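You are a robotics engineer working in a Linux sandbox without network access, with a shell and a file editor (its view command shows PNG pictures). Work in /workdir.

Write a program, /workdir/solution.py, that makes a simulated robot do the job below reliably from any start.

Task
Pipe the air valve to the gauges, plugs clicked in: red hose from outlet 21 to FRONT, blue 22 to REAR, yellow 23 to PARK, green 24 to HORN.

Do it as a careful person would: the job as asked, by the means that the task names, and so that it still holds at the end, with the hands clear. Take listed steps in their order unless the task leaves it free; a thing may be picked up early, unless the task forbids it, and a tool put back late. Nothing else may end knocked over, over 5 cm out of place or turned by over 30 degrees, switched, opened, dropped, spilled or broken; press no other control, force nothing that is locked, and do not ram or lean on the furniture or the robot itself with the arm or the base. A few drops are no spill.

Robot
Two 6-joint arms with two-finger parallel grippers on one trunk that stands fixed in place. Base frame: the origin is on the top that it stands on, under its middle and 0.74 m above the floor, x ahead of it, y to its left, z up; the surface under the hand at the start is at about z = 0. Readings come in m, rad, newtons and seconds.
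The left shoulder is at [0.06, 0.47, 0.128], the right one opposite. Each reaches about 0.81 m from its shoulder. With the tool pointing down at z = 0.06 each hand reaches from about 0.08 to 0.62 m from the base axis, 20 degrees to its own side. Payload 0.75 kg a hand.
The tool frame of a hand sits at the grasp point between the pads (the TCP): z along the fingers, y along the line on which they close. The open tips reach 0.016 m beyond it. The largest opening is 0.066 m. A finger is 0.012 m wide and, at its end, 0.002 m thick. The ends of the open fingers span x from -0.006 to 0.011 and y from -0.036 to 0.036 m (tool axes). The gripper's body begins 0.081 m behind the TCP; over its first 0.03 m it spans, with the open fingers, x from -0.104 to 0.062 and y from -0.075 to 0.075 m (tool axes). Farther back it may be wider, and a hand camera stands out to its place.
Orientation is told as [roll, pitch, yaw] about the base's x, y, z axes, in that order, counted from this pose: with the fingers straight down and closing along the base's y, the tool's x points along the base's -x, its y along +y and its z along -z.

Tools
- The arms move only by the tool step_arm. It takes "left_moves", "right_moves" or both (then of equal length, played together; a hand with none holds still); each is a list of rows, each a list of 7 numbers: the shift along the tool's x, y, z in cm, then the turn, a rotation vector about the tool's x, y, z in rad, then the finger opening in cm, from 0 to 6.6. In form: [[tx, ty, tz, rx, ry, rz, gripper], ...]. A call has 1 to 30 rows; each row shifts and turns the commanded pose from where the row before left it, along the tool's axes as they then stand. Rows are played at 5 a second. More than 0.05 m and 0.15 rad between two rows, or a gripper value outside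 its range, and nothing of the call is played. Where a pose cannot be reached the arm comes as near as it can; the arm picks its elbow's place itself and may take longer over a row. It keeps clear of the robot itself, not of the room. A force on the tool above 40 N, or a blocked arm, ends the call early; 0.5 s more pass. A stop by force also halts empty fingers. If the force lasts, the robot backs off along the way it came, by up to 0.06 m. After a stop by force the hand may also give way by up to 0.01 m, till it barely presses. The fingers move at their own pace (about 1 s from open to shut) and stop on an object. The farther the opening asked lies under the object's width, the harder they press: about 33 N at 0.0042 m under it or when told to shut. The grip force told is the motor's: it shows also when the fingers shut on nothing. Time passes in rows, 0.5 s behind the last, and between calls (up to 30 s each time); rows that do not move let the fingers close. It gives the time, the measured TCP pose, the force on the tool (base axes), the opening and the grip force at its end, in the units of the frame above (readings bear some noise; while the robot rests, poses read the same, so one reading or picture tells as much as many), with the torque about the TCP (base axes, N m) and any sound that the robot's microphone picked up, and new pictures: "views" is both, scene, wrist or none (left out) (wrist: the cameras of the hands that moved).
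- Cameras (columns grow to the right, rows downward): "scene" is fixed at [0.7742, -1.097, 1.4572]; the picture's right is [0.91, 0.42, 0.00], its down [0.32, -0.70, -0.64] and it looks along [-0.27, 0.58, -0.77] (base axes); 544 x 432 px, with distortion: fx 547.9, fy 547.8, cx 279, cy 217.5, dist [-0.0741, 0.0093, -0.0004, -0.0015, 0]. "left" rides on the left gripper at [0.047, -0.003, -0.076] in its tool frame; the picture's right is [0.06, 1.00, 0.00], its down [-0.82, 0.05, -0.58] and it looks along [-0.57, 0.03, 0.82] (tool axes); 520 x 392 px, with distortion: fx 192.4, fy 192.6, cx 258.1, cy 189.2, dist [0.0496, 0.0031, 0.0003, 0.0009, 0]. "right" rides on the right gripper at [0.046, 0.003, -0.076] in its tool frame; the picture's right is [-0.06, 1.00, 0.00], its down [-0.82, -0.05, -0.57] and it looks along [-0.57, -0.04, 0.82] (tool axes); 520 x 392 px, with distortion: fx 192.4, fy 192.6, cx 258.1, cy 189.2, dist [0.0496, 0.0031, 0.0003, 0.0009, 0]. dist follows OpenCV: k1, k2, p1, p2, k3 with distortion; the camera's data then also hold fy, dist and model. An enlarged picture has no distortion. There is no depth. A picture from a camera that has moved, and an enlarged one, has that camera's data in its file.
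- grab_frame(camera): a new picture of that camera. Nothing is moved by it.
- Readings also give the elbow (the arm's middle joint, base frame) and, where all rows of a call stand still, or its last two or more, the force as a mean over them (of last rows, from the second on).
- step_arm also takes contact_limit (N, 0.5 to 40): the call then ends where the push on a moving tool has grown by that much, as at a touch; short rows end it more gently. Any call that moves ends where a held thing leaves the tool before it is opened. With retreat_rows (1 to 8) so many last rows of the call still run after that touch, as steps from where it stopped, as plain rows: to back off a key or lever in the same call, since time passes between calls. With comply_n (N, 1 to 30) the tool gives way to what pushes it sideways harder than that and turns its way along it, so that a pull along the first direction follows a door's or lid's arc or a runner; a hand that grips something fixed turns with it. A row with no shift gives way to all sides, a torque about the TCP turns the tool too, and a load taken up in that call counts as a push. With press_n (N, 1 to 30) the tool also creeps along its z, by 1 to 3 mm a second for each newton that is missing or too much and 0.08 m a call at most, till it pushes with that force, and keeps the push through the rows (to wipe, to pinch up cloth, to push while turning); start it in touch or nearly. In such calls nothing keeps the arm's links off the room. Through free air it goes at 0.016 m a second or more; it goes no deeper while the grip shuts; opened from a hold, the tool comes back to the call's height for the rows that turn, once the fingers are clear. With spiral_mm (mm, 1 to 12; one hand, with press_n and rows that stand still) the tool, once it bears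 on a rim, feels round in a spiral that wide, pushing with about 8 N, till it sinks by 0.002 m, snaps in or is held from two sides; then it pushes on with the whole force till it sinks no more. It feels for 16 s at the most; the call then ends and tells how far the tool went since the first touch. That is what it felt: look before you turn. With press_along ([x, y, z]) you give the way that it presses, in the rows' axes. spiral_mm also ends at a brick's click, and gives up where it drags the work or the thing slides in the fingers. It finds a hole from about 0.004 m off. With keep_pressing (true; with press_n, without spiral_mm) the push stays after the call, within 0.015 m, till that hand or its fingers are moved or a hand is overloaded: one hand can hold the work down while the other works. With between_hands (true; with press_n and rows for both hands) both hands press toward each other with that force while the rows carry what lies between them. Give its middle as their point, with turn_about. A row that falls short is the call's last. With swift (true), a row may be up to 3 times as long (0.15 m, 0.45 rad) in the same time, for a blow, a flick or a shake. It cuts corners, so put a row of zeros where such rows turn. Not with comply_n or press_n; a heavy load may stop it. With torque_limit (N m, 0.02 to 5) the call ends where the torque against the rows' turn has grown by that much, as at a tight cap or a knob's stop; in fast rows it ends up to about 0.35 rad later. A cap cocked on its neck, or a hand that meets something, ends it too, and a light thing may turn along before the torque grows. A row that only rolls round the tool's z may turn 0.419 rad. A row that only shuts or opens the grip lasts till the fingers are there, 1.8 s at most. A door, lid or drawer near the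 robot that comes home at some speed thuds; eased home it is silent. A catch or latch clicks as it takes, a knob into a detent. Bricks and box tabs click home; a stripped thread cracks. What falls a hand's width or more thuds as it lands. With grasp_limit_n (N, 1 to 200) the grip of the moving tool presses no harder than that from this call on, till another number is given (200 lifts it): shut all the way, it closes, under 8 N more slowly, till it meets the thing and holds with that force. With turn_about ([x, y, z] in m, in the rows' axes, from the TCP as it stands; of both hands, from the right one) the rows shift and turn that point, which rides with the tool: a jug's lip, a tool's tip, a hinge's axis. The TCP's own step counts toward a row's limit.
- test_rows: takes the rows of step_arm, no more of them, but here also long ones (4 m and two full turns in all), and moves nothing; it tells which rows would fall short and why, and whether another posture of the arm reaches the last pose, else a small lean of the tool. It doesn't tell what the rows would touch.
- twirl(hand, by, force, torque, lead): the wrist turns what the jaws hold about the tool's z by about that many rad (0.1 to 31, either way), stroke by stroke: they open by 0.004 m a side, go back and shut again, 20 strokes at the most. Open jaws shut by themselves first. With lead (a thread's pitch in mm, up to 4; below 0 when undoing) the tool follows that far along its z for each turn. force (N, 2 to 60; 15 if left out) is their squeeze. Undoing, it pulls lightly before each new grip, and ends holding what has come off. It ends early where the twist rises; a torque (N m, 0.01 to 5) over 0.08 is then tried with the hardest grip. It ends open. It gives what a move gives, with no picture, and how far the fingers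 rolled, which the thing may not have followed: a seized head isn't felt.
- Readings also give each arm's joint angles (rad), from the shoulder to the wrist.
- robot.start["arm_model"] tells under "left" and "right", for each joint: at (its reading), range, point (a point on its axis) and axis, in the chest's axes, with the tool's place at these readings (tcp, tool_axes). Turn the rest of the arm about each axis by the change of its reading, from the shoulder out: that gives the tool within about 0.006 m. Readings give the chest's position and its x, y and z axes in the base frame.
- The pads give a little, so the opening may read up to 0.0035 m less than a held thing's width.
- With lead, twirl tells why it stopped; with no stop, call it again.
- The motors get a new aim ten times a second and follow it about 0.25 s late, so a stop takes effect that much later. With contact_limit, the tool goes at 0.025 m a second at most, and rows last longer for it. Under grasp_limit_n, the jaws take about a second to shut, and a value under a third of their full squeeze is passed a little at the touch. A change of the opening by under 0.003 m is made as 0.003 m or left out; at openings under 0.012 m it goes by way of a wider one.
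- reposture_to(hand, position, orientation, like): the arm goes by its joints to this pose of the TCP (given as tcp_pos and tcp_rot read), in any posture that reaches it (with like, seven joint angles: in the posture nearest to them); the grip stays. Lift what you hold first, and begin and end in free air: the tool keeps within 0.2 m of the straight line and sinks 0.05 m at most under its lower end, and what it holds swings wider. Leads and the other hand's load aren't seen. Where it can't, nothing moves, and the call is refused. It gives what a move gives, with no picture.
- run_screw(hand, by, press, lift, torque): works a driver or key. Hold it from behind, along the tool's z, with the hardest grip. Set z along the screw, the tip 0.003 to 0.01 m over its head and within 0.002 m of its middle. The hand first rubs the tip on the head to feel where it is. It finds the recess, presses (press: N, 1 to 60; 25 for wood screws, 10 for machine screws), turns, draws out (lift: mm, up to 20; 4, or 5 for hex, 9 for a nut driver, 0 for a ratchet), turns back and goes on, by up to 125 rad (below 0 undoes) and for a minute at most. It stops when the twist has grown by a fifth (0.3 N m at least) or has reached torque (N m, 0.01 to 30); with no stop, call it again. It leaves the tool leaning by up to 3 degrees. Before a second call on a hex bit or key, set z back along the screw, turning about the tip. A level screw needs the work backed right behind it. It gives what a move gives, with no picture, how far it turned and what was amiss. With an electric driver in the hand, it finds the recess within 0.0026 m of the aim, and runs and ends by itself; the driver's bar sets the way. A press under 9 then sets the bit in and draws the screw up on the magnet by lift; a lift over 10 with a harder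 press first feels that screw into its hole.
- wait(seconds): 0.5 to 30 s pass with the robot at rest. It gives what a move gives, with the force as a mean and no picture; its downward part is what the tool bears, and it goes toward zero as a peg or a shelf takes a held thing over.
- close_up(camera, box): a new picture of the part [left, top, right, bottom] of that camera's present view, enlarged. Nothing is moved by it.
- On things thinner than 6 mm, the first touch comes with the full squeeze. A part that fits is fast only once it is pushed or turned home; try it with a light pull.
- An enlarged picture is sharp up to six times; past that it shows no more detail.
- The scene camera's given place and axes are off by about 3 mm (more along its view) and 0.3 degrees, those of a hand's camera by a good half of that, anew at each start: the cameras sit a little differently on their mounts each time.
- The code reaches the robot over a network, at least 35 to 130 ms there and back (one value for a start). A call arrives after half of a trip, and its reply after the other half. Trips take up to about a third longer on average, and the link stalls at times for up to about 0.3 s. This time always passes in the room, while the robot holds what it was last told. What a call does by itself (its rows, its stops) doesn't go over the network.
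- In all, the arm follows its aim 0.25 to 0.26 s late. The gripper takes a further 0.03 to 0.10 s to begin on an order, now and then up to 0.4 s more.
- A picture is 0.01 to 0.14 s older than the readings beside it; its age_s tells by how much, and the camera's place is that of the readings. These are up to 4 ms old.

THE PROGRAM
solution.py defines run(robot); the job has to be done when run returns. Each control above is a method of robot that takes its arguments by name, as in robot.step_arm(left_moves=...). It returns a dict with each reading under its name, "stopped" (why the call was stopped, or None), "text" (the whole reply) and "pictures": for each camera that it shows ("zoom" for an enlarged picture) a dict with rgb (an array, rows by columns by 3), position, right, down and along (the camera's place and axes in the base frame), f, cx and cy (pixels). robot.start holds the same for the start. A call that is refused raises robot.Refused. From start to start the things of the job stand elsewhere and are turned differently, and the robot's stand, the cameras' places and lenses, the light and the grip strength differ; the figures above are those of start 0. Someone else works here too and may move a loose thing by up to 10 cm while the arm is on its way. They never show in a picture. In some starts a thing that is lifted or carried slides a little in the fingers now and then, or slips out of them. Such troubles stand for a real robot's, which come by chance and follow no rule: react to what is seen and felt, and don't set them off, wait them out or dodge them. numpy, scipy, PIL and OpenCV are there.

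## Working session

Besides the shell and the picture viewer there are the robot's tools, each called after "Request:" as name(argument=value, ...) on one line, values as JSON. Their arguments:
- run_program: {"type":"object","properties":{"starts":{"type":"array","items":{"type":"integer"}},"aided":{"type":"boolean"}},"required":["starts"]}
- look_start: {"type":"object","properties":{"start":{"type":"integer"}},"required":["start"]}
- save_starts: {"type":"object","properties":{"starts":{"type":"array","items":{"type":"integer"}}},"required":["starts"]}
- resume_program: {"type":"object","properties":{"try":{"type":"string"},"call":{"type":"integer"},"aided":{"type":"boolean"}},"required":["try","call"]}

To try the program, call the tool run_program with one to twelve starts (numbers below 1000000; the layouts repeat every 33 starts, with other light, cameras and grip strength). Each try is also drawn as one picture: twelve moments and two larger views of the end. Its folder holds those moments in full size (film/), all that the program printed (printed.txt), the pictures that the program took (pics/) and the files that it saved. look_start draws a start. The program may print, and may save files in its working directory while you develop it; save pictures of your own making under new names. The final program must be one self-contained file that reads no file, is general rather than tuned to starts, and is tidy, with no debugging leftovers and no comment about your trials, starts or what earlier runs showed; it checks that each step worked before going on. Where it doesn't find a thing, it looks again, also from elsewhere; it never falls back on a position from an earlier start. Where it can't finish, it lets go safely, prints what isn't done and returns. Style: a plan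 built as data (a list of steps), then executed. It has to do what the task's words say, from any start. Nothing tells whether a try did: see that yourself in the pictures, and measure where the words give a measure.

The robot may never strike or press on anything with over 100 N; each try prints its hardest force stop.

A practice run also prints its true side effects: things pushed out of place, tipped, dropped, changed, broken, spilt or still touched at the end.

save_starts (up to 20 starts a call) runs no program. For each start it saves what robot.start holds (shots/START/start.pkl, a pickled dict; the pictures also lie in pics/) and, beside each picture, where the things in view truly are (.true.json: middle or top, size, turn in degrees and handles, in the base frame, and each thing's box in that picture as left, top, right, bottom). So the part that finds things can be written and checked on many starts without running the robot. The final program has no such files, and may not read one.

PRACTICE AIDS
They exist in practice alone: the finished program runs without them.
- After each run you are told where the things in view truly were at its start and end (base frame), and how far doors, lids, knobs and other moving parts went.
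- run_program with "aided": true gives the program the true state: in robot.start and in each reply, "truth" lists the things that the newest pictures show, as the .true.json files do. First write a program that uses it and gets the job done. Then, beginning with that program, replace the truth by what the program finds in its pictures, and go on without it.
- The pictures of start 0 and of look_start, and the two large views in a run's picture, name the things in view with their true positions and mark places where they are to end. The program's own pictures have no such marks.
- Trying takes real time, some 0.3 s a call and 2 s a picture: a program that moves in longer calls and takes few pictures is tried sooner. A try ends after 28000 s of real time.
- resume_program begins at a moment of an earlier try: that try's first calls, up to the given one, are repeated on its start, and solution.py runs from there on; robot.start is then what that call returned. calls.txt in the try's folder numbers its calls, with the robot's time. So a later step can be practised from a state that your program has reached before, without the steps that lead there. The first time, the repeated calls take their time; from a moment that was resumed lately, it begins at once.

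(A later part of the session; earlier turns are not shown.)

```bash
cd /workdir; cat src/4_job.py
```

```text
# ---------------------------------------------------------------- grasps

HULL = np.array([(x, y, z) for z, half_x, half_y in ((0.014, 0.006, 0.018), (-0.010, 0.012, 0.028), (-0.040, 0.018, 0.040),
                                                    (-0.081, 0.034, 0.075), (-0.110, 0.030, 0.060))
                 for x in np.linspace(-half_x, half_x, 5) for y in np.linspace(-half_y, half_y, 7)]
                + [(x, y, -0.085) for x in (0.062, -0.070, -0.104) for y in (-0.022, 0.022)])


def grip_on_plug(lean):
    """The tool's pose in the frame of a plug whose y points to the side the hand comes from."""
    axes = np.array([[0, 1, 0], [0, 0, 1], [1, 0, 0]]) @ tool_axes(0, lean)
    return pose(PLUG_MIDDLE + [0, 0.008, -0.015 * np.sin(lean)], axes)


def raised(grasp, lean, height):
    return grasp @ pose(about_y(-lean) @ [0, 0, -height])


def clear(tool, seated):
    """Whether the gripper, posed in the rig's frame, keeps off the table, the rig and the seated plugs."""
    x, y, z = carry(tool, HULL).T
    plugs = [(p.x - 0.009, p.x + 0.009, p.y - 0.009, p.y + 0.009, 0.036) for p in map(PORTS.get, seated)]
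    margin = 0.005
    return z.min() > -RIG_HEIGHT - 0.004 and not any(
        np.any((x > x0 - margin) & (x < x1 + margin) & (y > y0 - margin) & (y < y1 + margin) & (z < top + 0.003))
        for x0, x1, y0, y1, top in BLOCKS + plugs)


def lying(x, y, nose):
    """In the rig's frame: a plug on the board with its middle at this place and its nose in this direction."""
    return placed(axes_along(unit(np.array([*nose[:2], 0.0]))), PLUG_MIDDLE, np.array([x, y, LYING_HEIGHT - RIG_HEIGHT]))


def lies_flat(plug):
    return abs(plug[2, 2]) < 0.33 and carry(plug, PLUG_MIDDLE)[2] < LYING_HEIGHT + 0.02


def find_grasp(arm, plug, lean, rig, seated, most):
    """The tool pose on the plug, rolled round it as little as arm and rig allow, by `most` degrees; else None."""
    upright = abs(plug[2, 2]) > 0.6
    plug = pose(plug[:3, 3], axes_along(plug[:3, 2], SIDES[arm.side] * rig[:3, 1] if upright else UP))
    local = inv(rig) @ plug
    if lies_flat(plug):  # its seeming slope and height are the hand's own error
        local = lying(*carry(local, PLUG_MIDDLE)[:2], local[:3, 2])
    for roll in sorted(np.arange(-most, most + 1, 10), key=abs):
        way = [raised(pose(axes=about_z(roll * DEG)) @ grip_on_plug(lean), lean, height) for height in (0, 0.03, 0.06)]
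        if all(reaches(arm.side, plug @ T) and clear(local @ T, seated) for T in way):
            return plug @ way[0]
    return None


def nose_down(arm, rig, tip, heading):
    """The tool pose that holds its plug upright with the tip at this place of the rig's frame."""
    axes = tool_axes(heading, GRIP_LEAN - np.pi / 2) @ arm.skew[:3, :3].T
    swing = np.cross(axes @ arm.held[:3, 2], -UP)
    axes = turn(unit(swing + 1e-12) * np.arcsin(np.linalg.norm(swing))) @ axes
    return rig @ placed(axes, carry(arm.held, PLUG_TIP), np.asarray(tip, float))


def stand_off(name, heading, height=0.05, back=0.06):
    return mouth(name) + about_z(heading) @ [back, 0, height]


def heading_at(arm, rig, name):
    """The port's heading, turned toward the arm's own side as far as its reach demands."""
    for heading in PORTS[name].heading + SIDES[arm.side] * np.arange(0, 31, 3) * DEG:
        if reaches(arm.side, *(nose_down(arm, rig, tip, heading) for tip in (mouth(name), stand_off(name, heading)))):
            return heading
    raise Trouble(f"port {name} is out of reach as the plug is held")


def bend(arm, rig, down):
    """Waypoints from the tool pose `down` on a lying plug to an upright plug in front of the rig."""
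    outward = SIDES[arm.side]
    start = pose(0.03 * UP - 0.005 * outward * rig[:3, 1]) @ down
    upright = nose_down(arm, rig, (0.13, 0.13 * outward, 0.07), outward * np.pi / 2)
    tail = carry(arm.held, PLUG_TAIL)
    shift = carry(upright, tail) - carry(start, tail)
    return [down, start] + [placed(T[:3, :3], tail, carry(start, tail) + shift * [s ** 1.6, s ** 1.6, s])
                            for T, s in zip(leg(arm.side, start, upright, 9), np.arange(1, 10) / 9)]


def hoisted(arm, rig, x):
    """Waypoints for the hand from which a hose hangs.

    They draw it off the end of the rig, bring it forward to this x of the rig's frame, and inward as far as it goes.
    """
    outward, heights = SIDES[arm.side], np.arange(0.60, 0.43, -0.01)
    axes, ahead = tool_axes(outward * 110 * DEG, -55 * DEG), carry(rig, [x, -rig[1, 3], 0])[0]
    choices = [[pose((rig[0, 3] + 0.02, 0.37 * outward, z), axes) for z in heights],
               [pose((ahead, 0.35 * outward, z), axes) for z in heights],
               [pose((ahead, y * outward, 0.435), axes) for y in np.arange(-0.02, 0.3, 0.01)]]
    return [next((T for T in poses if reaches(arm.side, T)), poses[-1]) for poses in choices]


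# ---------------------------------------------------------------- the job

BODY_PUSHES = ((14, 4), (17, 3), (20, 2.5), (23, 2), (26, 1.5))  # newtons, and degrees of rocking
SHOULDER_PUSHES = ((18, 3), (22, 3), (26, 3), (30, 3), (34, 3))
LOOKOUTS = [  # x and outward y in the rig's frame, and the camera's distance
    (0.167, 0.255, 0.30), (0.17, 0.37, 0.30), (0.17, 0.03, 0.30), (0.0, 0.32, 0.40), (0.0, 0.10, 0.44)]
CATCH_X = 0.165  # where in the rig's frame a loose end is caught
TRAIL = 0.20  # how far the loose end of a hoisted hose trails behind the hand
SIDEWAYS = 0.46  # the hands look no farther out than this
IN_FRONT = 11  # the last waypoint of a route that is in front of the rig


class Job:
    """`plugs` holds the pose of each loose plug that was last found, under the name of its port."""

    def __init__(self, robot):
        self.robot = robot
        self.arms = {side: Arm(robot, side) for side in SIDES}
        self.rig, self.lane, self.surveyed = None, None, False
        self.plugs, self.fumbles, self.seated, self.clicked = {}, Counter(), set(), set()

    def arm_of(self, name):
        return self.arms[PORTS[name].side]

    def holding(self):
        return [arm for arm in self.arms.values() if arm.held is not None]

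    # ---- moving

    def play(self, paths):
        """Plays equally long lists of tool poses, one for each arm that moves."""
        for first in range(0, len(next(iter(paths.values()))), 30):
            reply = self.robot.step_arm(**{f"{arm.side}_moves": arm.rows(path[first:first + 30])
                                           for arm, path in paths.items()})
            for arm in self.arms.values():
                arm.read(reply)
                arm.snapped |= arm in paths and "snap" in reply["text"]
                if arm in paths and (reply["stopped"] or f"{arm.side} hand out of reach" in reply["text"]):
                    arm.aim = arm.at
            for arm in self.arms.values():
                if arm.held is not None and arm.width < 0.007:
                    arm.held = None
                    raise Trouble(f"the plug slipped out of the {arm.side} hand")
            if reply["stopped"]:
                raise Trouble(f"a move was stopped: {reply['stopped']}")

    def move(self, routes, step=0.03):
        """Takes each arm through its waypoints, in step with the other."""
        paths = {arm: [arm.aim] for arm in routes}
        for goals in zip(*routes.values()):
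            count = max(rows_needed(arm.side, paths[arm][-1], goal, step) for arm, goal in zip(routes, goals))
            for arm, goal in zip(routes, goals):
                paths[arm] += leg(arm.side, paths[arm][-1], goal, count)
        self.play({arm: path[1:] for arm, path in paths.items()})

    def settle(self, arm, goal, tolerance):
        """Brings the tool closer to the goal than the joints' friction lets a plain move."""
        for _ in range(4):
            self.play({arm: leg(arm.side, arm.aim, goal, rows_needed(arm.side, arm.aim, goal, 0.01)) + swirl(goal, 0.006)})
            arm.aim = arm.at
            distance, angle = apart(arm.at, goal)
            if distance < tolerance and angle < 1 * DEG:
                break

    def set_fingers(self, arm, opening):
        arm.opening = opening
        self.play({arm: [arm.aim] * 3})

    def lookout(self, arm, x, y, distance, slant=12, height=LYING_HEIGHT):
        """A place on the board, and a tool pose that looks down on it; slantwise if it is far, but not over the rig."""
        place = carry(self.rig, [x, y * SIDES[arm.side], height - RIG_HEIGHT])
        place[1] = np.clip(place[1], -SIDEWAYS, SIDEWAYS)
        poses = [arm.gazing(place, self.rig[:3, :3] @ tool_axes(SIDES[arm.side] * np.pi / 2, -lean * DEG), distance)
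                 for lean in range(slant, 53 if x > 0.1 else 21, 8)]
        return place, next((T for T in poses if reaches(arm.side, T)), poses[-1])

    def home(self, arm):
        return self.lookout(arm, *LOOKOUTS[0])[1]

    def go_home(self):
        """Takes the empty hands out of the way."""
        empty = [arm for arm in self.arms.values() if arm.held is None]
        if empty and self.rig is not None:
            self.move({arm: [self.home(arm)] for arm in empty})

    # ---- looking

    def survey(self):
        """Finds the rig from high above; then each hand takes a closer look at its own ports."""
        for x, y, heading in ((0.27, 0.12, 180), (0.27, 0.22, 150), (0.35, 0.12, 180), (0.20, 0.18, 130)):
            self.move({arm: [pose((x, y * SIDES[arm.side], 0.33), tool_axes(heading * DEG * SIDES[arm.side], 5 * DEG))]
                       for arm in self.arms.values()})
            match, rough = max((arm.look().manifold() for arm in self.arms.values()), key=lambda found: found[0])
            if match > 0.3 and self.survey_closely(rough):
                return
        raise Trouble("the rig is not found")

    def overlook(self, rough):
        """Each hand looks down on its own ports, from above any hoses. Gives its view and the rig's pose in it."""
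        heading, lean, distance = (120, -15, 0.39) if self.seated else (180, 5, 0.22)
        self.move({arm: [arm.gazing(carry(rough, middle_of(side)), tool_axes(SIDES[side] * heading * DEG, lean * DEG), distance)]
                   for side, arm in self.arms.items()})
        views = {side: arm.look(carry(rough, middle_of(side)), 0.34) for side, arm in self.arms.items()}
        return {side: (view, view.rig(self.seated, rough, middle_of(side), 0.06)) for side, view in views.items()}

    def survey_closely(self, rough):
        seen = {}
        for side, (view, rig) in self.overlook(rough).items():
            matches = [view.match(port_edges, rig @ pose(mouth(name)))
                       for name, port in PORTS.items() if port.side == side and name not in self.seated]
            if matches and np.median(matches) < (0.4 if self.seated else 0.52):
                return False
            # The rig stands level: what tilt it seems to have is the hand's own.
            hand = self.arms[side].at[:3, 3]
            seen[side] = hand + turn(np.cross(rig[:3, 2], UP)) @ (carry(rig, middle_of(side)) - hand)
        axes = about_z(bearing(seen["left"] - seen["right"]) - bearing(middle_of("left") - middle_of("right")))
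        rig = placed(axes, sum(map(middle_of, SIDES)) / 2, np.r_[sum(seen.values())[:2] / 2, RIG_HEIGHT])
        self.surveyed = apart(rig, rough)[1] < 10 * DEG and np.hypot(*(carry(rig, middle_of("left")) - seen["left"])[:2]) < 0.018
        if self.surveyed:
            self.rig = rig
        return self.surveyed

    def inspect(self):
        """Looks over the finished work: a port that shows its open mouth has lost its plug."""
        looks = self.overlook(self.rig)
        self.go_home()
        for colour, names in HOSES.items():
            for name in names:
                view, rig = looks[PORTS[name].side]
                port = rig @ pose(mouth(name))
                if view.match(port_edges, port) > 0.6 and view.shows(port, colour, 5, 35) < 0.2:
                    self.seated.discard(name)
                    self.clicked.discard(name)
        if len(self.seated) < len(PORTS):
            raise Trouble("a plug has come out")

    def spot(self, arm, colour, lookout, known):
        """Looks from there for the nearest loose plug of that colour, apart from those known. None if there is none."""
        near, T = self.lookout(arm, *lookout)
        self.move({other: [T if other is arm else self.home(other)] for other in self.arms.values() if other.held is None})
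        taken = [carry(self.rig, mouth(name)) for name in PORTS if colour == "yellow" or name in self.seated]
        taken += [carry(plug, PLUG_MIDDLE) for plug in known]
        places = [place for place in arm.look(near, 0.42).lumps(colour, near[2])
                  if np.linalg.norm(place - near) < 0.3 and all(np.linalg.norm((place - other)[:2]) > 0.025 for other in taken)]
        places.sort(key=lambda place: np.linalg.norm(place - near))
        plugs = (arm.look(place, 0.11).plug_near(place, colour) for place in places[:5])
        return next((plug for plug in plugs if plug is not None and all(apart(plug, other)[0] > 0.06 for other in known)), None)

    def find(self, colour, names):
        """Finds a plug of the hose for each of these ports, or at least one: in front of the rig, then all around it."""
        found = []
        for lookout, arm in product(LOOKOUTS, self.arms.values()):
            plug = self.spot(arm, colour, lookout, found) if len(found) < len(names) else None
            found += [] if plug is None else [plug]
        self.go_home()
        if not found:
            raise Trouble(f"no {colour} plug is found")
        found.sort(key=lambda plug: plug[1, 3])
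        self.plugs = dict(zip(names if found[0][1, 3] < 0 else names[-len(found):], found))
        if self.lane is None:  # the first hose leaves its place free for the others
            self.lane = np.clip(np.mean([(inv(self.rig) @ plug)[0, 3] for plug in found]), 0.13, 0.17)

    def sight_held(self, arm):
        """Measures how the plug sits between the fingers."""
        plug = arm.at @ arm.held
        for span, reach, turns, depths in ((0.12, 0.015, spins((0, -10, 10, -20, 20), z=ROLLS), (1, 0.95, 1.05)),
                                           (0.075, 0.002, spins((0, -4, 4), z=(0, -5, 5)), (1, 0.98, 1.02))):
            view = arm.look(carry(plug, PLUG_MIDDLE + 0.005 * UP), span)
            plug, match = view.locate(plug_edges, plug, PLUG_MIDDLE, reach, turns, depths, 0.2)
        if match < 0.35:
            raise Trouble(f"the plug is not seen in the {arm.side} hand")
        arm.held = inv(arm.at) @ pose(plug[:3, 3], axes_along(plug[:3, 2], -arm.at[:3, 2]))

    def sight_rig(self, arm, name):
        """Picks out the port among the others. Tells whether the rig was seen."""
        view = arm.look(arm.port[:3, 3], 0.26)
        view.blank_out(arm.at @ arm.held)
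        rig, evidence = view.rig_close_by(self.seated, arm.port @ pose(-mouth(name)), name)
        distance, angle = apart(rig @ pose(mouth(name)), arm.port)
< truncated lines 277-332 >
...None for shift in shifts)

    def handy(self, arm, plug, spare):
        """Whether the plug lies nose outward and its hand can take it as the port needs, with room to spare."""
        return plug[1, 2] * SIDES[arm.side] > 0.6 and lies_flat(plug) and self.can_grip(arm, plug, GRIP_LEAN, 10, spare)

    def any_lean(self, name):
        """A lean of the hand at which it can grip that plug at all; None if there is none."""
        return next((lean * DEG for most, lean in product((10, 30), (15, 0, -15, -30, 30))
                     if self.can_grip(self.arm_of(name), self.plugs[name], lean * DEG, most, 0.005)), None)

    def pick_up(self, colour, names):
        """Takes the hose by its plugs and bends it into an arch. What lies awkwardly is put right first."""
        for _ in range(6):
            if self.holding():
                return
            self.find(colour, names)
            handy = [name for name, plug in self.plugs.items()
                     if self.fumbles[name] < 2 and self.handy(self.arm_of(name), plug, 0.008)]
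            movable = sorted((name for name in self.plugs if name not in handy and self.any_lean(name) is not None),
                             key=self.fumbles.__getitem__)
            straight = len(self.plugs) == 2 and apart(*self.plugs.values())[0] > 0.8 * HOSE_SPAN
            if len(handy) == len(names):
                for name in names:
                    self.take(colour, name)
                for arm in self.holding():
                    arm.route = bend(arm, self.rig, arm.at)
                return self.move({arm: arm.route[1:] for arm in self.holding()}, step=0.025)
            if movable and (not handy or straight and self.fumbles[movable[0]] < 3):
                self.take(colour, movable[0], self.any_lean(movable[0]))
                self.shift(self.arm_of(movable[0]))
            elif handy:
                self.take(colour, handy[0])
                self.catch(self.arm_of(handy[0]))
            else:
                break
        raise Trouble(f"a {colour} plug is out of reach")

    def shift(self, arm):
        """Draws the plug in hand outward to a handy place."""
        outward = SIDES[arm.side]
        x, y, _ = carry(inv(self.rig) @ arm.at @ arm.held, PLUG_MIDDLE)
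        x = x if 0.12 < x < 0.24 else self.lane
        far = 0.10 if len(self.seated) % 2 else np.clip(outward * y + 0.02, 0.22, 0.36)
        places = [self.rig @ lying(x, outward * y, (0, outward)) for y in np.arange(far, 0.40, 0.01)]
        down = next((place for place in places if self.handy(arm, place, 0.022)), places[-1]) @ inv(arm.held)
        height = 0.03 if lies_flat(arm.at @ arm.held) and apart(arm.at, down)[1] < 45 * DEG else 0.10
        self.move({arm: [arm.lifted(height), pose(height * UP) @ down, pose(0.03 * UP) @ down]}, step=0.015)
        self.put_down(arm, down)

    def way_from_lane(self, arm, span):
        """The waypoints by which the plug in hand would have come from a hose lying along the lane."""
        middle = np.clip(-carry(self.rig, [self.lane, 0, 0])[1], -0.11, 0.11)
        place = lying(self.lane, middle + SIDES[arm.side] * span / 2, (0, SIDES[arm.side]))
        return bend(arm, self.rig, self.rig @ place @ inv(arm.held))

    def hoist(self, arm, x):
        """Lifts the hose by the plug in hand and stands its loose plug on the board, leaning away from the other hand."""
        *sweep, top = hoisted(arm, self.rig, x)
        down = pose(-0.035 * UP) @ top
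        drawn = pose(0.17 * SIDES[arm.side] * self.rig[:3, 1] - 0.012 * UP) @ down
        arm.route = self.way_from_lane(arm, HOSE_SPAN) + [drawn]
        self.move({arm: [arm.lifted(np.clip(0.2 - arm.at[2, 3], 0, 0.15)), *sweep, top]}, step=0.015)
        # Lowered slowly, the plug scrapes on the board till its swing has died down.
        self.play({arm: leg(arm.side, top, down, 40) + leg(arm.side, down, drawn, 16) + [drawn] * 4})

    def catch(self, arm):
        """Takes the loose end of the hose in hand with the other hand and makes an arch of it, or lays it out straight."""
        colour, name = next((colour, name) for colour, names in HOSES.items() for name in names
                            if arm.target in names and name != arm.target)
        other, x = self.arm_of(name), CATCH_X
        for _ in range(7):
            self.go_home()
            self.hoist(arm, x)
            y = SIDES[other.side] * (inv(self.rig) @ arm.at)[1, 3] + TRAIL
            plug = self.spot(other, colour, (CATCH_X, y, 0.23, 44, STANDING_HEIGHT), [arm.at @ arm.held])
            error = -0.015 if plug is None else carry(inv(self.rig) @ plug, PLUG_MIDDLE)[0] - CATCH_X
            if plug is not None and error > -0.04 and self.can_grip(other, plug, GRIP_LEAN, 10, 0.005):
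                self.plugs[name] = plug
                self.take(colour, name)
                other.route = self.way_from_lane(other, HOSE_SPAN) + [other.lifted(0.06)]
                self.move({hand: hand.route[:-3:-1] for hand in (arm, other)}, step=0.02)
                arm.route, other.route = arm.route[:-1], other.route[:-1]
                return
            x = np.clip(x - 0.8 * error, 0.08, 0.21)
        self.go_home()
        y = SIDES[arm.side] * min(0.40, SIDEWAYS - 0.03 - SIDES[arm.side] * self.rig[1, 3])
        down = self.rig @ lying(CATCH_X, y, (0, SIDES[arm.side])) @ inv(arm.held)
        self.move({arm: [pose(0.03 * UP) @ down]}, step=0.015)
        self.put_down(arm, down)

    def put_down(self, arm, down):
        self.move({arm: [pose(-0.006 * UP) @ down]}, step=0.004)
        arm.forget_plug()
        self.set_fingers(arm, GRIP_OPENING)
        self.move({arm: [arm.lifted(0.06)]})
        arm.opening = OPEN

    def bring(self):
        """Carries the arch over the other hoses to its ports."""
        for arm in self.holding():
            name, heading = arm.target, heading_at(arm, self.rig, arm.target)
            if arm.side == "right":
                over = [((0.12, -0.13, 0.23), -np.pi / 2), (stand_off(name, heading, 0.23), heading)]
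            else:
                over = [((0.11, 0.13, 0.17), 80 * DEG), ((0.08, min(PORTS[name].y + 0.05, 0.18), 0.17), 75 * DEG)]
            arm.route += [nose_down(arm, self.rig, *waypoint) for waypoint in over + [(stand_off(name, heading), heading)]]
        self.move({arm: arm.route[IN_FRONT:] for arm in self.holding()}, step=0.025)

    # ---- after a mishap

    def retreat(self):
        """Takes the hands back the way they came till they are in front of the rig, and opens the empty ones."""
        for arm in self.arms.values():
            if arm.snapped:
                self.let_go(arm.target)
            elif arm.held is not None and arm.port is not None:
                self.withdraw(arm)
        on_way = [arm for arm in self.arms.values() if len(arm.route) > 1]
        if on_way:
            passed = max(1, min(np.argmin([apart(arm.at, T)[0] for T in arm.route]) for arm in on_way))
            last = min(passed, IN_FRONT)
            self.move({arm: [pose(max(0, arm.route[passed][2, 3] - arm.at[2, 3]) * UP) @ arm.aim]
                       + arm.route[passed:last - 1:-1] for arm in on_way}, step=0.025)
            for arm in on_way:
                arm.route, arm.port = arm.route[:last + 1], None
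        for arm in self.arms.values():
            if arm.held is None:
                self.set_fingers(arm, max(arm.opening, GRIP_OPENING))
                self.move({arm: [arm.lifted(np.clip(0.2 - arm.at[2, 3], 0, 0.06))]})
                arm.opening = OPEN
                arm.forget_plug()
            elif arm not in on_way:
                self.put_down(arm, arm.route[0])

    def rescue(self):
        """Gets hold of an end that was lost over the rig; otherwise lays the hose down for a fresh start."""
        holding = self.holding()
        if len(holding) == 1 and len(holding[0].route) > IN_FRONT and len(self.seated) % 2 == 0:
            self.catch(holding[0])
        else:
            self.lay_down()

    def lay_down(self):
        """Unbends the hose and lays down what the hands hold."""
        self.go_home()
        for arm in self.holding():
            if len(self.seated) % 2 and len(arm.route) > IN_FRONT:  # the other end is in its port
                arm.route[:IN_FRONT] = self.way_from_lane(arm, 0.24)
        if self.holding():
            self.move({arm: arm.route[:0:-1] for arm in self.holding()}, step=0.025)
        for arm in self.holding():
            arm.route = arm.route[:1]
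        for arm in self.holding():
            self.put_down(arm, arm.route[0])
        self.go_home()

    # ---- plugging in

    def over_port(self, arm, height, back=0.0):
        return nose_down(arm, arm.port, about_z(arm.heading) @ [back, 0, height], arm.heading)

    def bearing_on(self, arm, force, tilt=(0, 0, 0)):
        """The pose to command for the plug to push on the port with this force, tilted about its tip."""
        goal = nose_down(arm, arm.port @ pose(min(arm.tip()[2], 0) * UP, turn(tilt)), (0, 0, 0), arm.heading)
        return loaded(arm.side, goal, carry(arm.held, PLUG_TIP), -force * arm.port[:3, 2])

    def feel(self, arm, force, radius):
        """Slides the nose round on the port in a spiral."""
        aim = self.bearing_on(arm, force)
        self.play({arm: leg(arm.side, arm.aim, aim, max(3, rows_needed(arm.side, arm.aim, aim, 0.01))) + swirl(aim, radius)})

    def rock(self, arm, force, angle):
        """Rocks the plug a little about its tip while pushing, which walks it in without jamming."""
        path = []
        for row in range(19):
            fade = min(1, (18 - row) / 5)
            tilt = about_z(row * np.pi / 6) @ [angle * DEG * min(fade, (row + 1) / 2), 0, 0]
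            shake = about_z(-row * np.pi / 3.5) @ [0.003 * fade, 0, 0]
            path.append(pose(shake) @ self.bearing_on(arm, force, tilt))
        self.play({arm: leg(arm.side, arm.aim, path[0], rows_needed(arm.side, arm.aim, path[0], 0.01)) + path[1:]})

    def approach(self, arm, name):
        """Finds the port, from another place if need be, and brings the nose just above it."""
        self.sight_held(arm)
        if (grip_on_plug(GRIP_LEAN) @ arm.held)[2, 2] < np.cos(18 * DEG):
            raise Trouble(f"the plug has turned in the {arm.side} hand")
        arm.heading = heading_at(arm, self.rig, name)
        for height, back in ((0.05, 0.06), (0.065, 0.05), (0.04, 0.075), (0.075, 0.075)):
            arm.port = self.rig @ pose(mouth(name))
            self.move({arm: [self.over_port(arm, height, back)]}, step=0.015)
            if self.sight_rig(arm, name):
                self.move({arm: [self.over_port(arm, 0.018)]}, step=0.015)
                if self.sight_port(arm, 0.018):
                    self.settle(arm, self.over_port(arm, 0.007), 0.002)
                    self.sight_held(arm)
                    if self.sight_port(arm, 0.006):
                        return
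        self.surveyed = False
        raise Trouble(f"port {name} is not seen")

    def enter(self, name):
        """Feels the plug's nose into the port's mouth."""
        arm = self.arm_of(name)
        for _ in range(4):
            self.approach(arm, name)
            seen = arm.port
            for radius, force in ((0.008, 8), (0.010, 11), (0.012, 14)):
                arm.port = seen
                self.feel(arm, 5, radius)
                if np.linalg.norm(arm.tip()[:2]) > 0.007:
                    break
                arm.port = seen @ pose([*arm.tip()[:2], 0])
                self.rock(arm, force, 4)
                if arm.tip()[2] < -0.0055:
                    self.sight_held(arm)
                    arm.port = seen @ pose([*carry(inv(seen) @ arm.at @ arm.held, PLUG_TIP)[:2], 0])
                    return
            self.withdraw(arm)
        raise Trouble(f"the plug does not go into port {name}")

    def withdraw(self, arm):
        if arm.tip()[2] < 0.004:
            self.feel(arm, -4, 0.004)
            self.move({arm: [self.over_port(arm, 0.025)]}, step=0.004)

    def push(self, arm, pushes):
        """Pushes harder and harder till the plug clicks or slides in the fingers, then tries it with a light pull."""
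        for force, angle in pushes:
            if not arm.snapped and arm.tip()[2] > -0.018:
                self.rock(arm, force, angle)
        depth = arm.tip()[2]
        self.feel(arm, -4 if arm.snapped else 0, 0.003)
        arm.snapped &= bool(arm.tip()[2] < depth + 0.003)

    def grip_ferrule(self, arm):
        """Shifts the grip up to the ferrule, where the fingers bear on the plug's shoulder and cannot slide."""
        self.set_fingers(arm, 2.6)
        self.sight_held(arm)
        plug = arm.at @ arm.held
        self.settle(arm, plug @ pose(-0.018 * UP) @ grip_on_plug(GRIP_LEAN) @ inv(arm.skew), 0.0015)
        arm.held = inv(arm.at) @ plug
        self.set_fingers(arm, 0)

    def click(self, name):
        arm = self.arm_of(name)
        self.push(arm, BODY_PUSHES)
        if not arm.snapped:
            self.grip_ferrule(arm)
            self.push(arm, SHOULDER_PUSHES)

    def let_go(self, name):
        arm = self.arm_of(name)
        self.seated.add(name)
        if arm.snapped:
            self.clicked.add(name)
        self.move({arm: [arm.at]}, step=0.008)
        heights = (0.012, 0.072, 0.23) if arm.side == "right" else (0.012, 0.072)
        back = [pose(arm.port[:3, :3] @ about_z(arm.heading) @ [0.04, 0, height]) @ arm.at for height in heights]
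        arm.forget_plug()
        self.set_fingers(arm, 2.6)
        self.move({arm: back + [self.home(arm)]})
        arm.opening = OPEN


# ---------------------------------------------------------------- the plan

MISHAPS = 12
RECOVERY = [("retreat",), ("rescue",)]
GIVING_UP = [("retreat",), ("lay_down",)]


def plan(job):
    """The steps that are left, as (action, arguments...)."""
    steps = [] if job.surveyed else [("lay_down",), ("survey",)]
    for colour, ports in HOSES.items():
        names = [name for name in ports if name not in job.seated]
        if names:
            steps += [("pick_up", colour, names), ("bring",)]
            steps += [("enter", name) for name in names]
            steps += [(action, name) for name in names for action in ("click", "let_go")]
    return steps + [("inspect",)]


def execute(job, steps):
    """Tells whether all the steps worked."""
    try:
        for action, *arguments in steps:
            getattr(job, action)(*arguments)
    except (Trouble, job.robot.Refused):
        return False
    return True


def run(robot):
    job = Job(robot)
    done = execute(job, plan(job))
    for _ in range(MISHAPS):
        done = done or execute(job, RECOVERY) and execute(job, plan(job))
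    for _ in range(3):
        done = done or execute(job, GIVING_UP)
    for colour, names in HOSES.items():
        for name in names:
            if name not in job.clicked:
                print(f"Not done: the {colour} hose is not clicked into {name}.")
```

```bash
cd /workdir; sed -n 274,335p src/4_job.py; cat src/3_arms.py
```

```text
        view.blank_out(arm.at @ arm.held)
        rig, evidence = view.rig_close_by(self.seated, arm.port @ pose(-mouth(name)), name)
        distance, angle = apart(rig @ pose(mouth(name)), arm.port)
        if evidence < 20 or distance > 0.045 or angle > 15 * DEG:
            return False
        port, match = view.port(rig @ pose(mouth(name)), 0.004)
        arm.port = port if match > 0.6 else rig @ pose(mouth(name))
        arm.true_up(self.rig[:3, :3])
        return True

    def sight_port(self, arm, reach):
        """Measures the port from close by. Tells whether it was seen."""
        view = arm.look(arm.port[:3, 3], 0.11 + 3 * reach)
        view.blank_out(arm.at @ arm.held)
        port, match = view.port(arm.port, reach)
        if match > 0.45:
            arm.port = port
        return match > 0.45

    # ---- taking and bringing

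    def grasp_on(self, arm, plug, lean):
        grasp = find_grasp(arm, plug, lean, self.rig, self.seated, 20 if lean == GRIP_LEAN else 40)
        if grasp is None:
            raise Trouble(f"the {arm.side} hand cannot grip the plug where it lies")
        return grasp

    def take(self, colour, name, lean=GRIP_LEAN):
        """Grips the plug with the fingertips down on the board, so that it sits deep between them."""
        arm, plug = self.arm_of(name), self.plugs[name]
        self.fumbles[name] += 1
        for height, reach in ((0.06, 0.035), (0.025, 0.015)):
            self.move({arm: [raised(self.grasp_on(arm, plug, lean), lean, height)]})
            arm.opening = GRIP_OPENING
            view = arm.look(carry(plug, PLUG_MIDDLE), 0.10 + height)
            plug, match = view.locate(plug_edges, plug, PLUG_MIDDLE, reach, spins(y=(0, -6, 6), z=ROLLS),
                                      (1, 0.9, 1.1), 0.15, colour)
            if not view.is_plug(plug, match, colour):
                raise Trouble(f"the {colour} plug is no longer where it was")
        grasp = self.grasp_on(arm, plug, lean)
        self.settle(arm, raised(grasp, lean, 0.022), 0.002)
        if lies_flat(plug):
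            self.move({arm: [raised(grasp, lean, -0.011)]}, step=0.003)
        else:
            self.settle(arm, raised(grasp, lean, -0.008), 0.002)
        self.set_fingers(arm, 0)
        if not 0.0115 < arm.width < 0.0185:
            raise Trouble(f"the {arm.side} hand missed the {colour} plug")
        arm.held, arm.route, arm.target = inv(grip_on_plug(lean)), [arm.at], name
        self.sight_held(arm)
        error = inv(arm.held)[:3, 3] - grip_on_plug(lean)[:3, 3]
        leeway = 0.003 * self.fumbles[name]  # an error that comes back each time lies in the camera's mount
        if lean == GRIP_LEAN and (error[1] > 0.002 + leeway or abs(error[2]) > 0.005 + leeway):
            raise Trouble(f"the {arm.side} hand has a poor grip on the {colour} plug")
        self.fumbles[name] = 0

    def can_grip(self, arm, plug, lean, most, spare):
        shifts = spare * np.array([[1, -SIDES[arm.side], 0], [-1, 0, 0]])
        return all(find_grasp(arm, pose(shift) @ plug, lean, self.rig, self.seated, most) is not None for shift in shifts)

    def handy(self, arm, plug, spare):
        """Whether the plug lies nose outward and its hand can take it as the port needs, with room to spare."""


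# ---------------------------------------------------------------- arms

SIDES = {"right": -1, "left": 1}
OPEN, GRIP_OPENING = 6.6, 3.0
UPPER_ARM, FOREARM, HAND = np.array([0.0595, 0.0, 0.3]), 0.3, 0.1997
JOINT_RANGE = np.array([[-3.0, -1.77, 0.45, -3.0, 0.1, -3.0], [3.0, 1.18, 3.0, 3.0, 2.17, 3.0]])
JOINT_STIFFNESS = np.array([55.0, 230.0, 220.0, 50.0, 100.0, 20.0])


def tool_axes(heading, lean):
    """Fingers down with the camera toward `heading`, then swung toward the camera's side by `lean`."""
    return about_z(heading) @ np.diag([1.0, -1.0, -1.0]) @ about_y(lean)


def shoulder(side):
    return np.array([0.06, 0.47 * SIDES[side], 0.128])


def forward(side, q):
    upper = about_z(q[0]) @ about_y(q[1])
    fore = upper @ about_y(q[2])
    axes = fore @ about_z(q[3]) @ about_y(q[4]) @ about_z(q[5])
    return pose(shoulder(side) + upper @ UPPER_ARM + FOREARM * fore[:, 2] + HAND * axes[:, 2], axes)


def inverse(side, T):
    """Joint angles for a tool pose; one too far away gives a straight elbow, which is outside JOINT_RANGE."""
    upper, skew = np.linalg.norm(UPPER_ARM), np.arctan2(UPPER_ARM[0], UPPER_ARM[2])
    wrist = carry(T, [0, 0, -HAND]) - shoulder(side)
    bend = np.arccos(np.clip((wrist @ wrist - upper ** 2 - FOREARM ** 2) / (2 * upper * FOREARM), -1, 1))
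    swing = np.arctan2(wrist[1], wrist[0])
    lift = np.arctan2(np.hypot(*wrist[:2]), wrist[2]) - np.arctan2(FOREARM * np.sin(bend), upper + FOREARM * np.cos(bend))
    M = (about_z(swing) @ about_y(lift + bend)).T @ T[:3, :3]
    return np.array([swing, lift - skew, bend + skew, np.arctan2(M[1, 2], M[0, 2]),
                     np.arccos(np.clip(M[2, 2], -1, 1)), np.arctan2(M[2, 1], -M[2, 0])])


def reaches(side, *poses):
    joints = np.array([inverse(side, T) for T in poses])
    return bool(np.all((joints > JOINT_RANGE[0]) & (joints < JOINT_RANGE[1])))


def loaded(side, T, point, force):
    """The pose to command so that the soft joints leave the tool at T while its `point` pushes with `force`."""
    q = inverse(side, T)
    lever = np.array([carry(forward(side, q + d), point) - carry(T, point) for d in 1e-5 * np.eye(6)]) / 1e-5
    return forward(side, q + lever @ force / JOINT_STIFFNESS)


def leg(side, A, B, count):
    """Poses after A up to B: the fingertips go straight, the wrist turns as its joints would."""
    a, b = inverse(side, A), inverse(side, B)
    return [pose(A[:3, 3] + share * (B[:3, 3] - A[:3, 3]), forward(side, a + share * (b - a))[:3, :3])
            for share in np.arange(1, count + 1) / count]


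def rows_needed(side, A, B, step):
    poses = [A] + leg(side, A, B, 10)
    distance, angle = 10 * np.max([apart(*pair) for pair in zip(poses, poses[1:])], axis=0)
    joint = np.abs(inverse(side, A) - inverse(side, B)).max()
    return int(np.ceil(max(distance / step, angle / 0.12, joint / 0.16, 1)))


def swirl(T, radius):
    """A level spiral that closes in on T. It shakes the joints out of their friction."""
    count = 3 + round(radius / (0.55 * MM))
    return [pose(about_z(i * np.pi / 3.5) @ [radius * (1 - i / (count - 1)), 0, 0]) @ T for i in range(count)]


class Arm:
    """`at` is the measured tool pose and `aim` the commanded one; `skew` is how the hand is truly turned against `at`.

    `held` is the plug's pose in the tool's frame and `route` the waypoints from where that plug was taken.
    `target` names the port that it is for, `port` is that port's pose and `heading` the side that the hand comes from.
    """

    def __init__(self, robot, side):
        self.robot, self.side = robot, side
        self.read(robot.start)
        self.aim, self.opening = self.at, OPEN
        self.lens = robot.start["pictures"][side]
        self.mount = inv(self.at) @ camera_pose(self.lens)
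        self.target = self.heading = None
        self.forget_plug()

    def forget_plug(self):
        self.held, self.route, self.port, self.snapped, self.skew = None, [], None, False, np.eye(4)

    def read(self, reply):
        axes = Rotation.from_euler("xyz", reply[f"{self.side}_tcp_rot"]).as_matrix() @ np.diag([-1, 1, -1])
        self.at = pose(reply[f"{self.side}_tcp_pos"], axes)
        self.width, self.force = reply[f"{self.side}_width"], np.array(reply[f"{self.side}_wrist_force"])

    def rows(self, poses):
        steps = [inv(A) @ B for A, B in zip([self.aim] + poses, poses)]
        self.aim = poses[-1]
        return [[float(v) for v in (*100 * step[:3, 3], *turn_of(step[:3, :3]), self.opening)] for step in steps]

    def look(self, point=None, span=None):
        """A picture `span` metres wide around the point, or the whole view."""
        size = np.array(self.lens["rgb"].shape[1::-1])
        corner, zoom = np.zeros(2), 1.0
        if point is not None:
            ray = carry(inv(self.at @ self.skew @ self.mount), point)
            ray[2] = max(ray[2], 0.02)
            zoom = np.clip(size[0] * ray[2] / (span * self.lens["f"]), 1, 5.5)
            centre = ray[:2] / ray[2] * self.lens["f"] + [self.lens["cx"], self.lens["cy"]]
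            corner = np.clip(centre - size / zoom / 2, 0, size - size / zoom)
        box = [int(v) for v in (*corner, *(corner + size / zoom))]
        picture = self.robot.close_up(camera=self.side, box=box)["pictures"]["zoom"]
        self.at = camera_pose(picture) @ inv(self.mount)
        return View(picture, self.at @ self.skew @ self.mount)

    def true_up(self, axes):
        """Takes the port to have these axes; what the camera made of them is the hand's own error."""
        error = pose(axes=self.at[:3, :3].T @ axes @ self.port[:3, :3].T @ self.at[:3, :3])
        self.skew, self.held, self.port = error @ self.skew, error @ self.held, self.at @ error @ inv(self.at) @ self.port

    def tip(self):
        """Where the plug's tip is in the port's frame."""
        return carry(inv(self.port) @ self.at @ self.held, PLUG_TIP)

    def lifted(self, height):
        """The tool's pose raised by this much, or as far as the arm reaches."""
        poses = (pose(share * height * UP) @ self.at for share in np.linspace(1, 0, 7))
        return next((T for T in poses if reaches(self.side, T)), self.at)

    def gazing(self, point, axes, distance):
        """The tool pose with these axes from which the camera sees the point just ahead of the fingers."""
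        return placed(axes, carry(self.mount, distance * unit(np.array([0, -0.52, 1]))), point)
```

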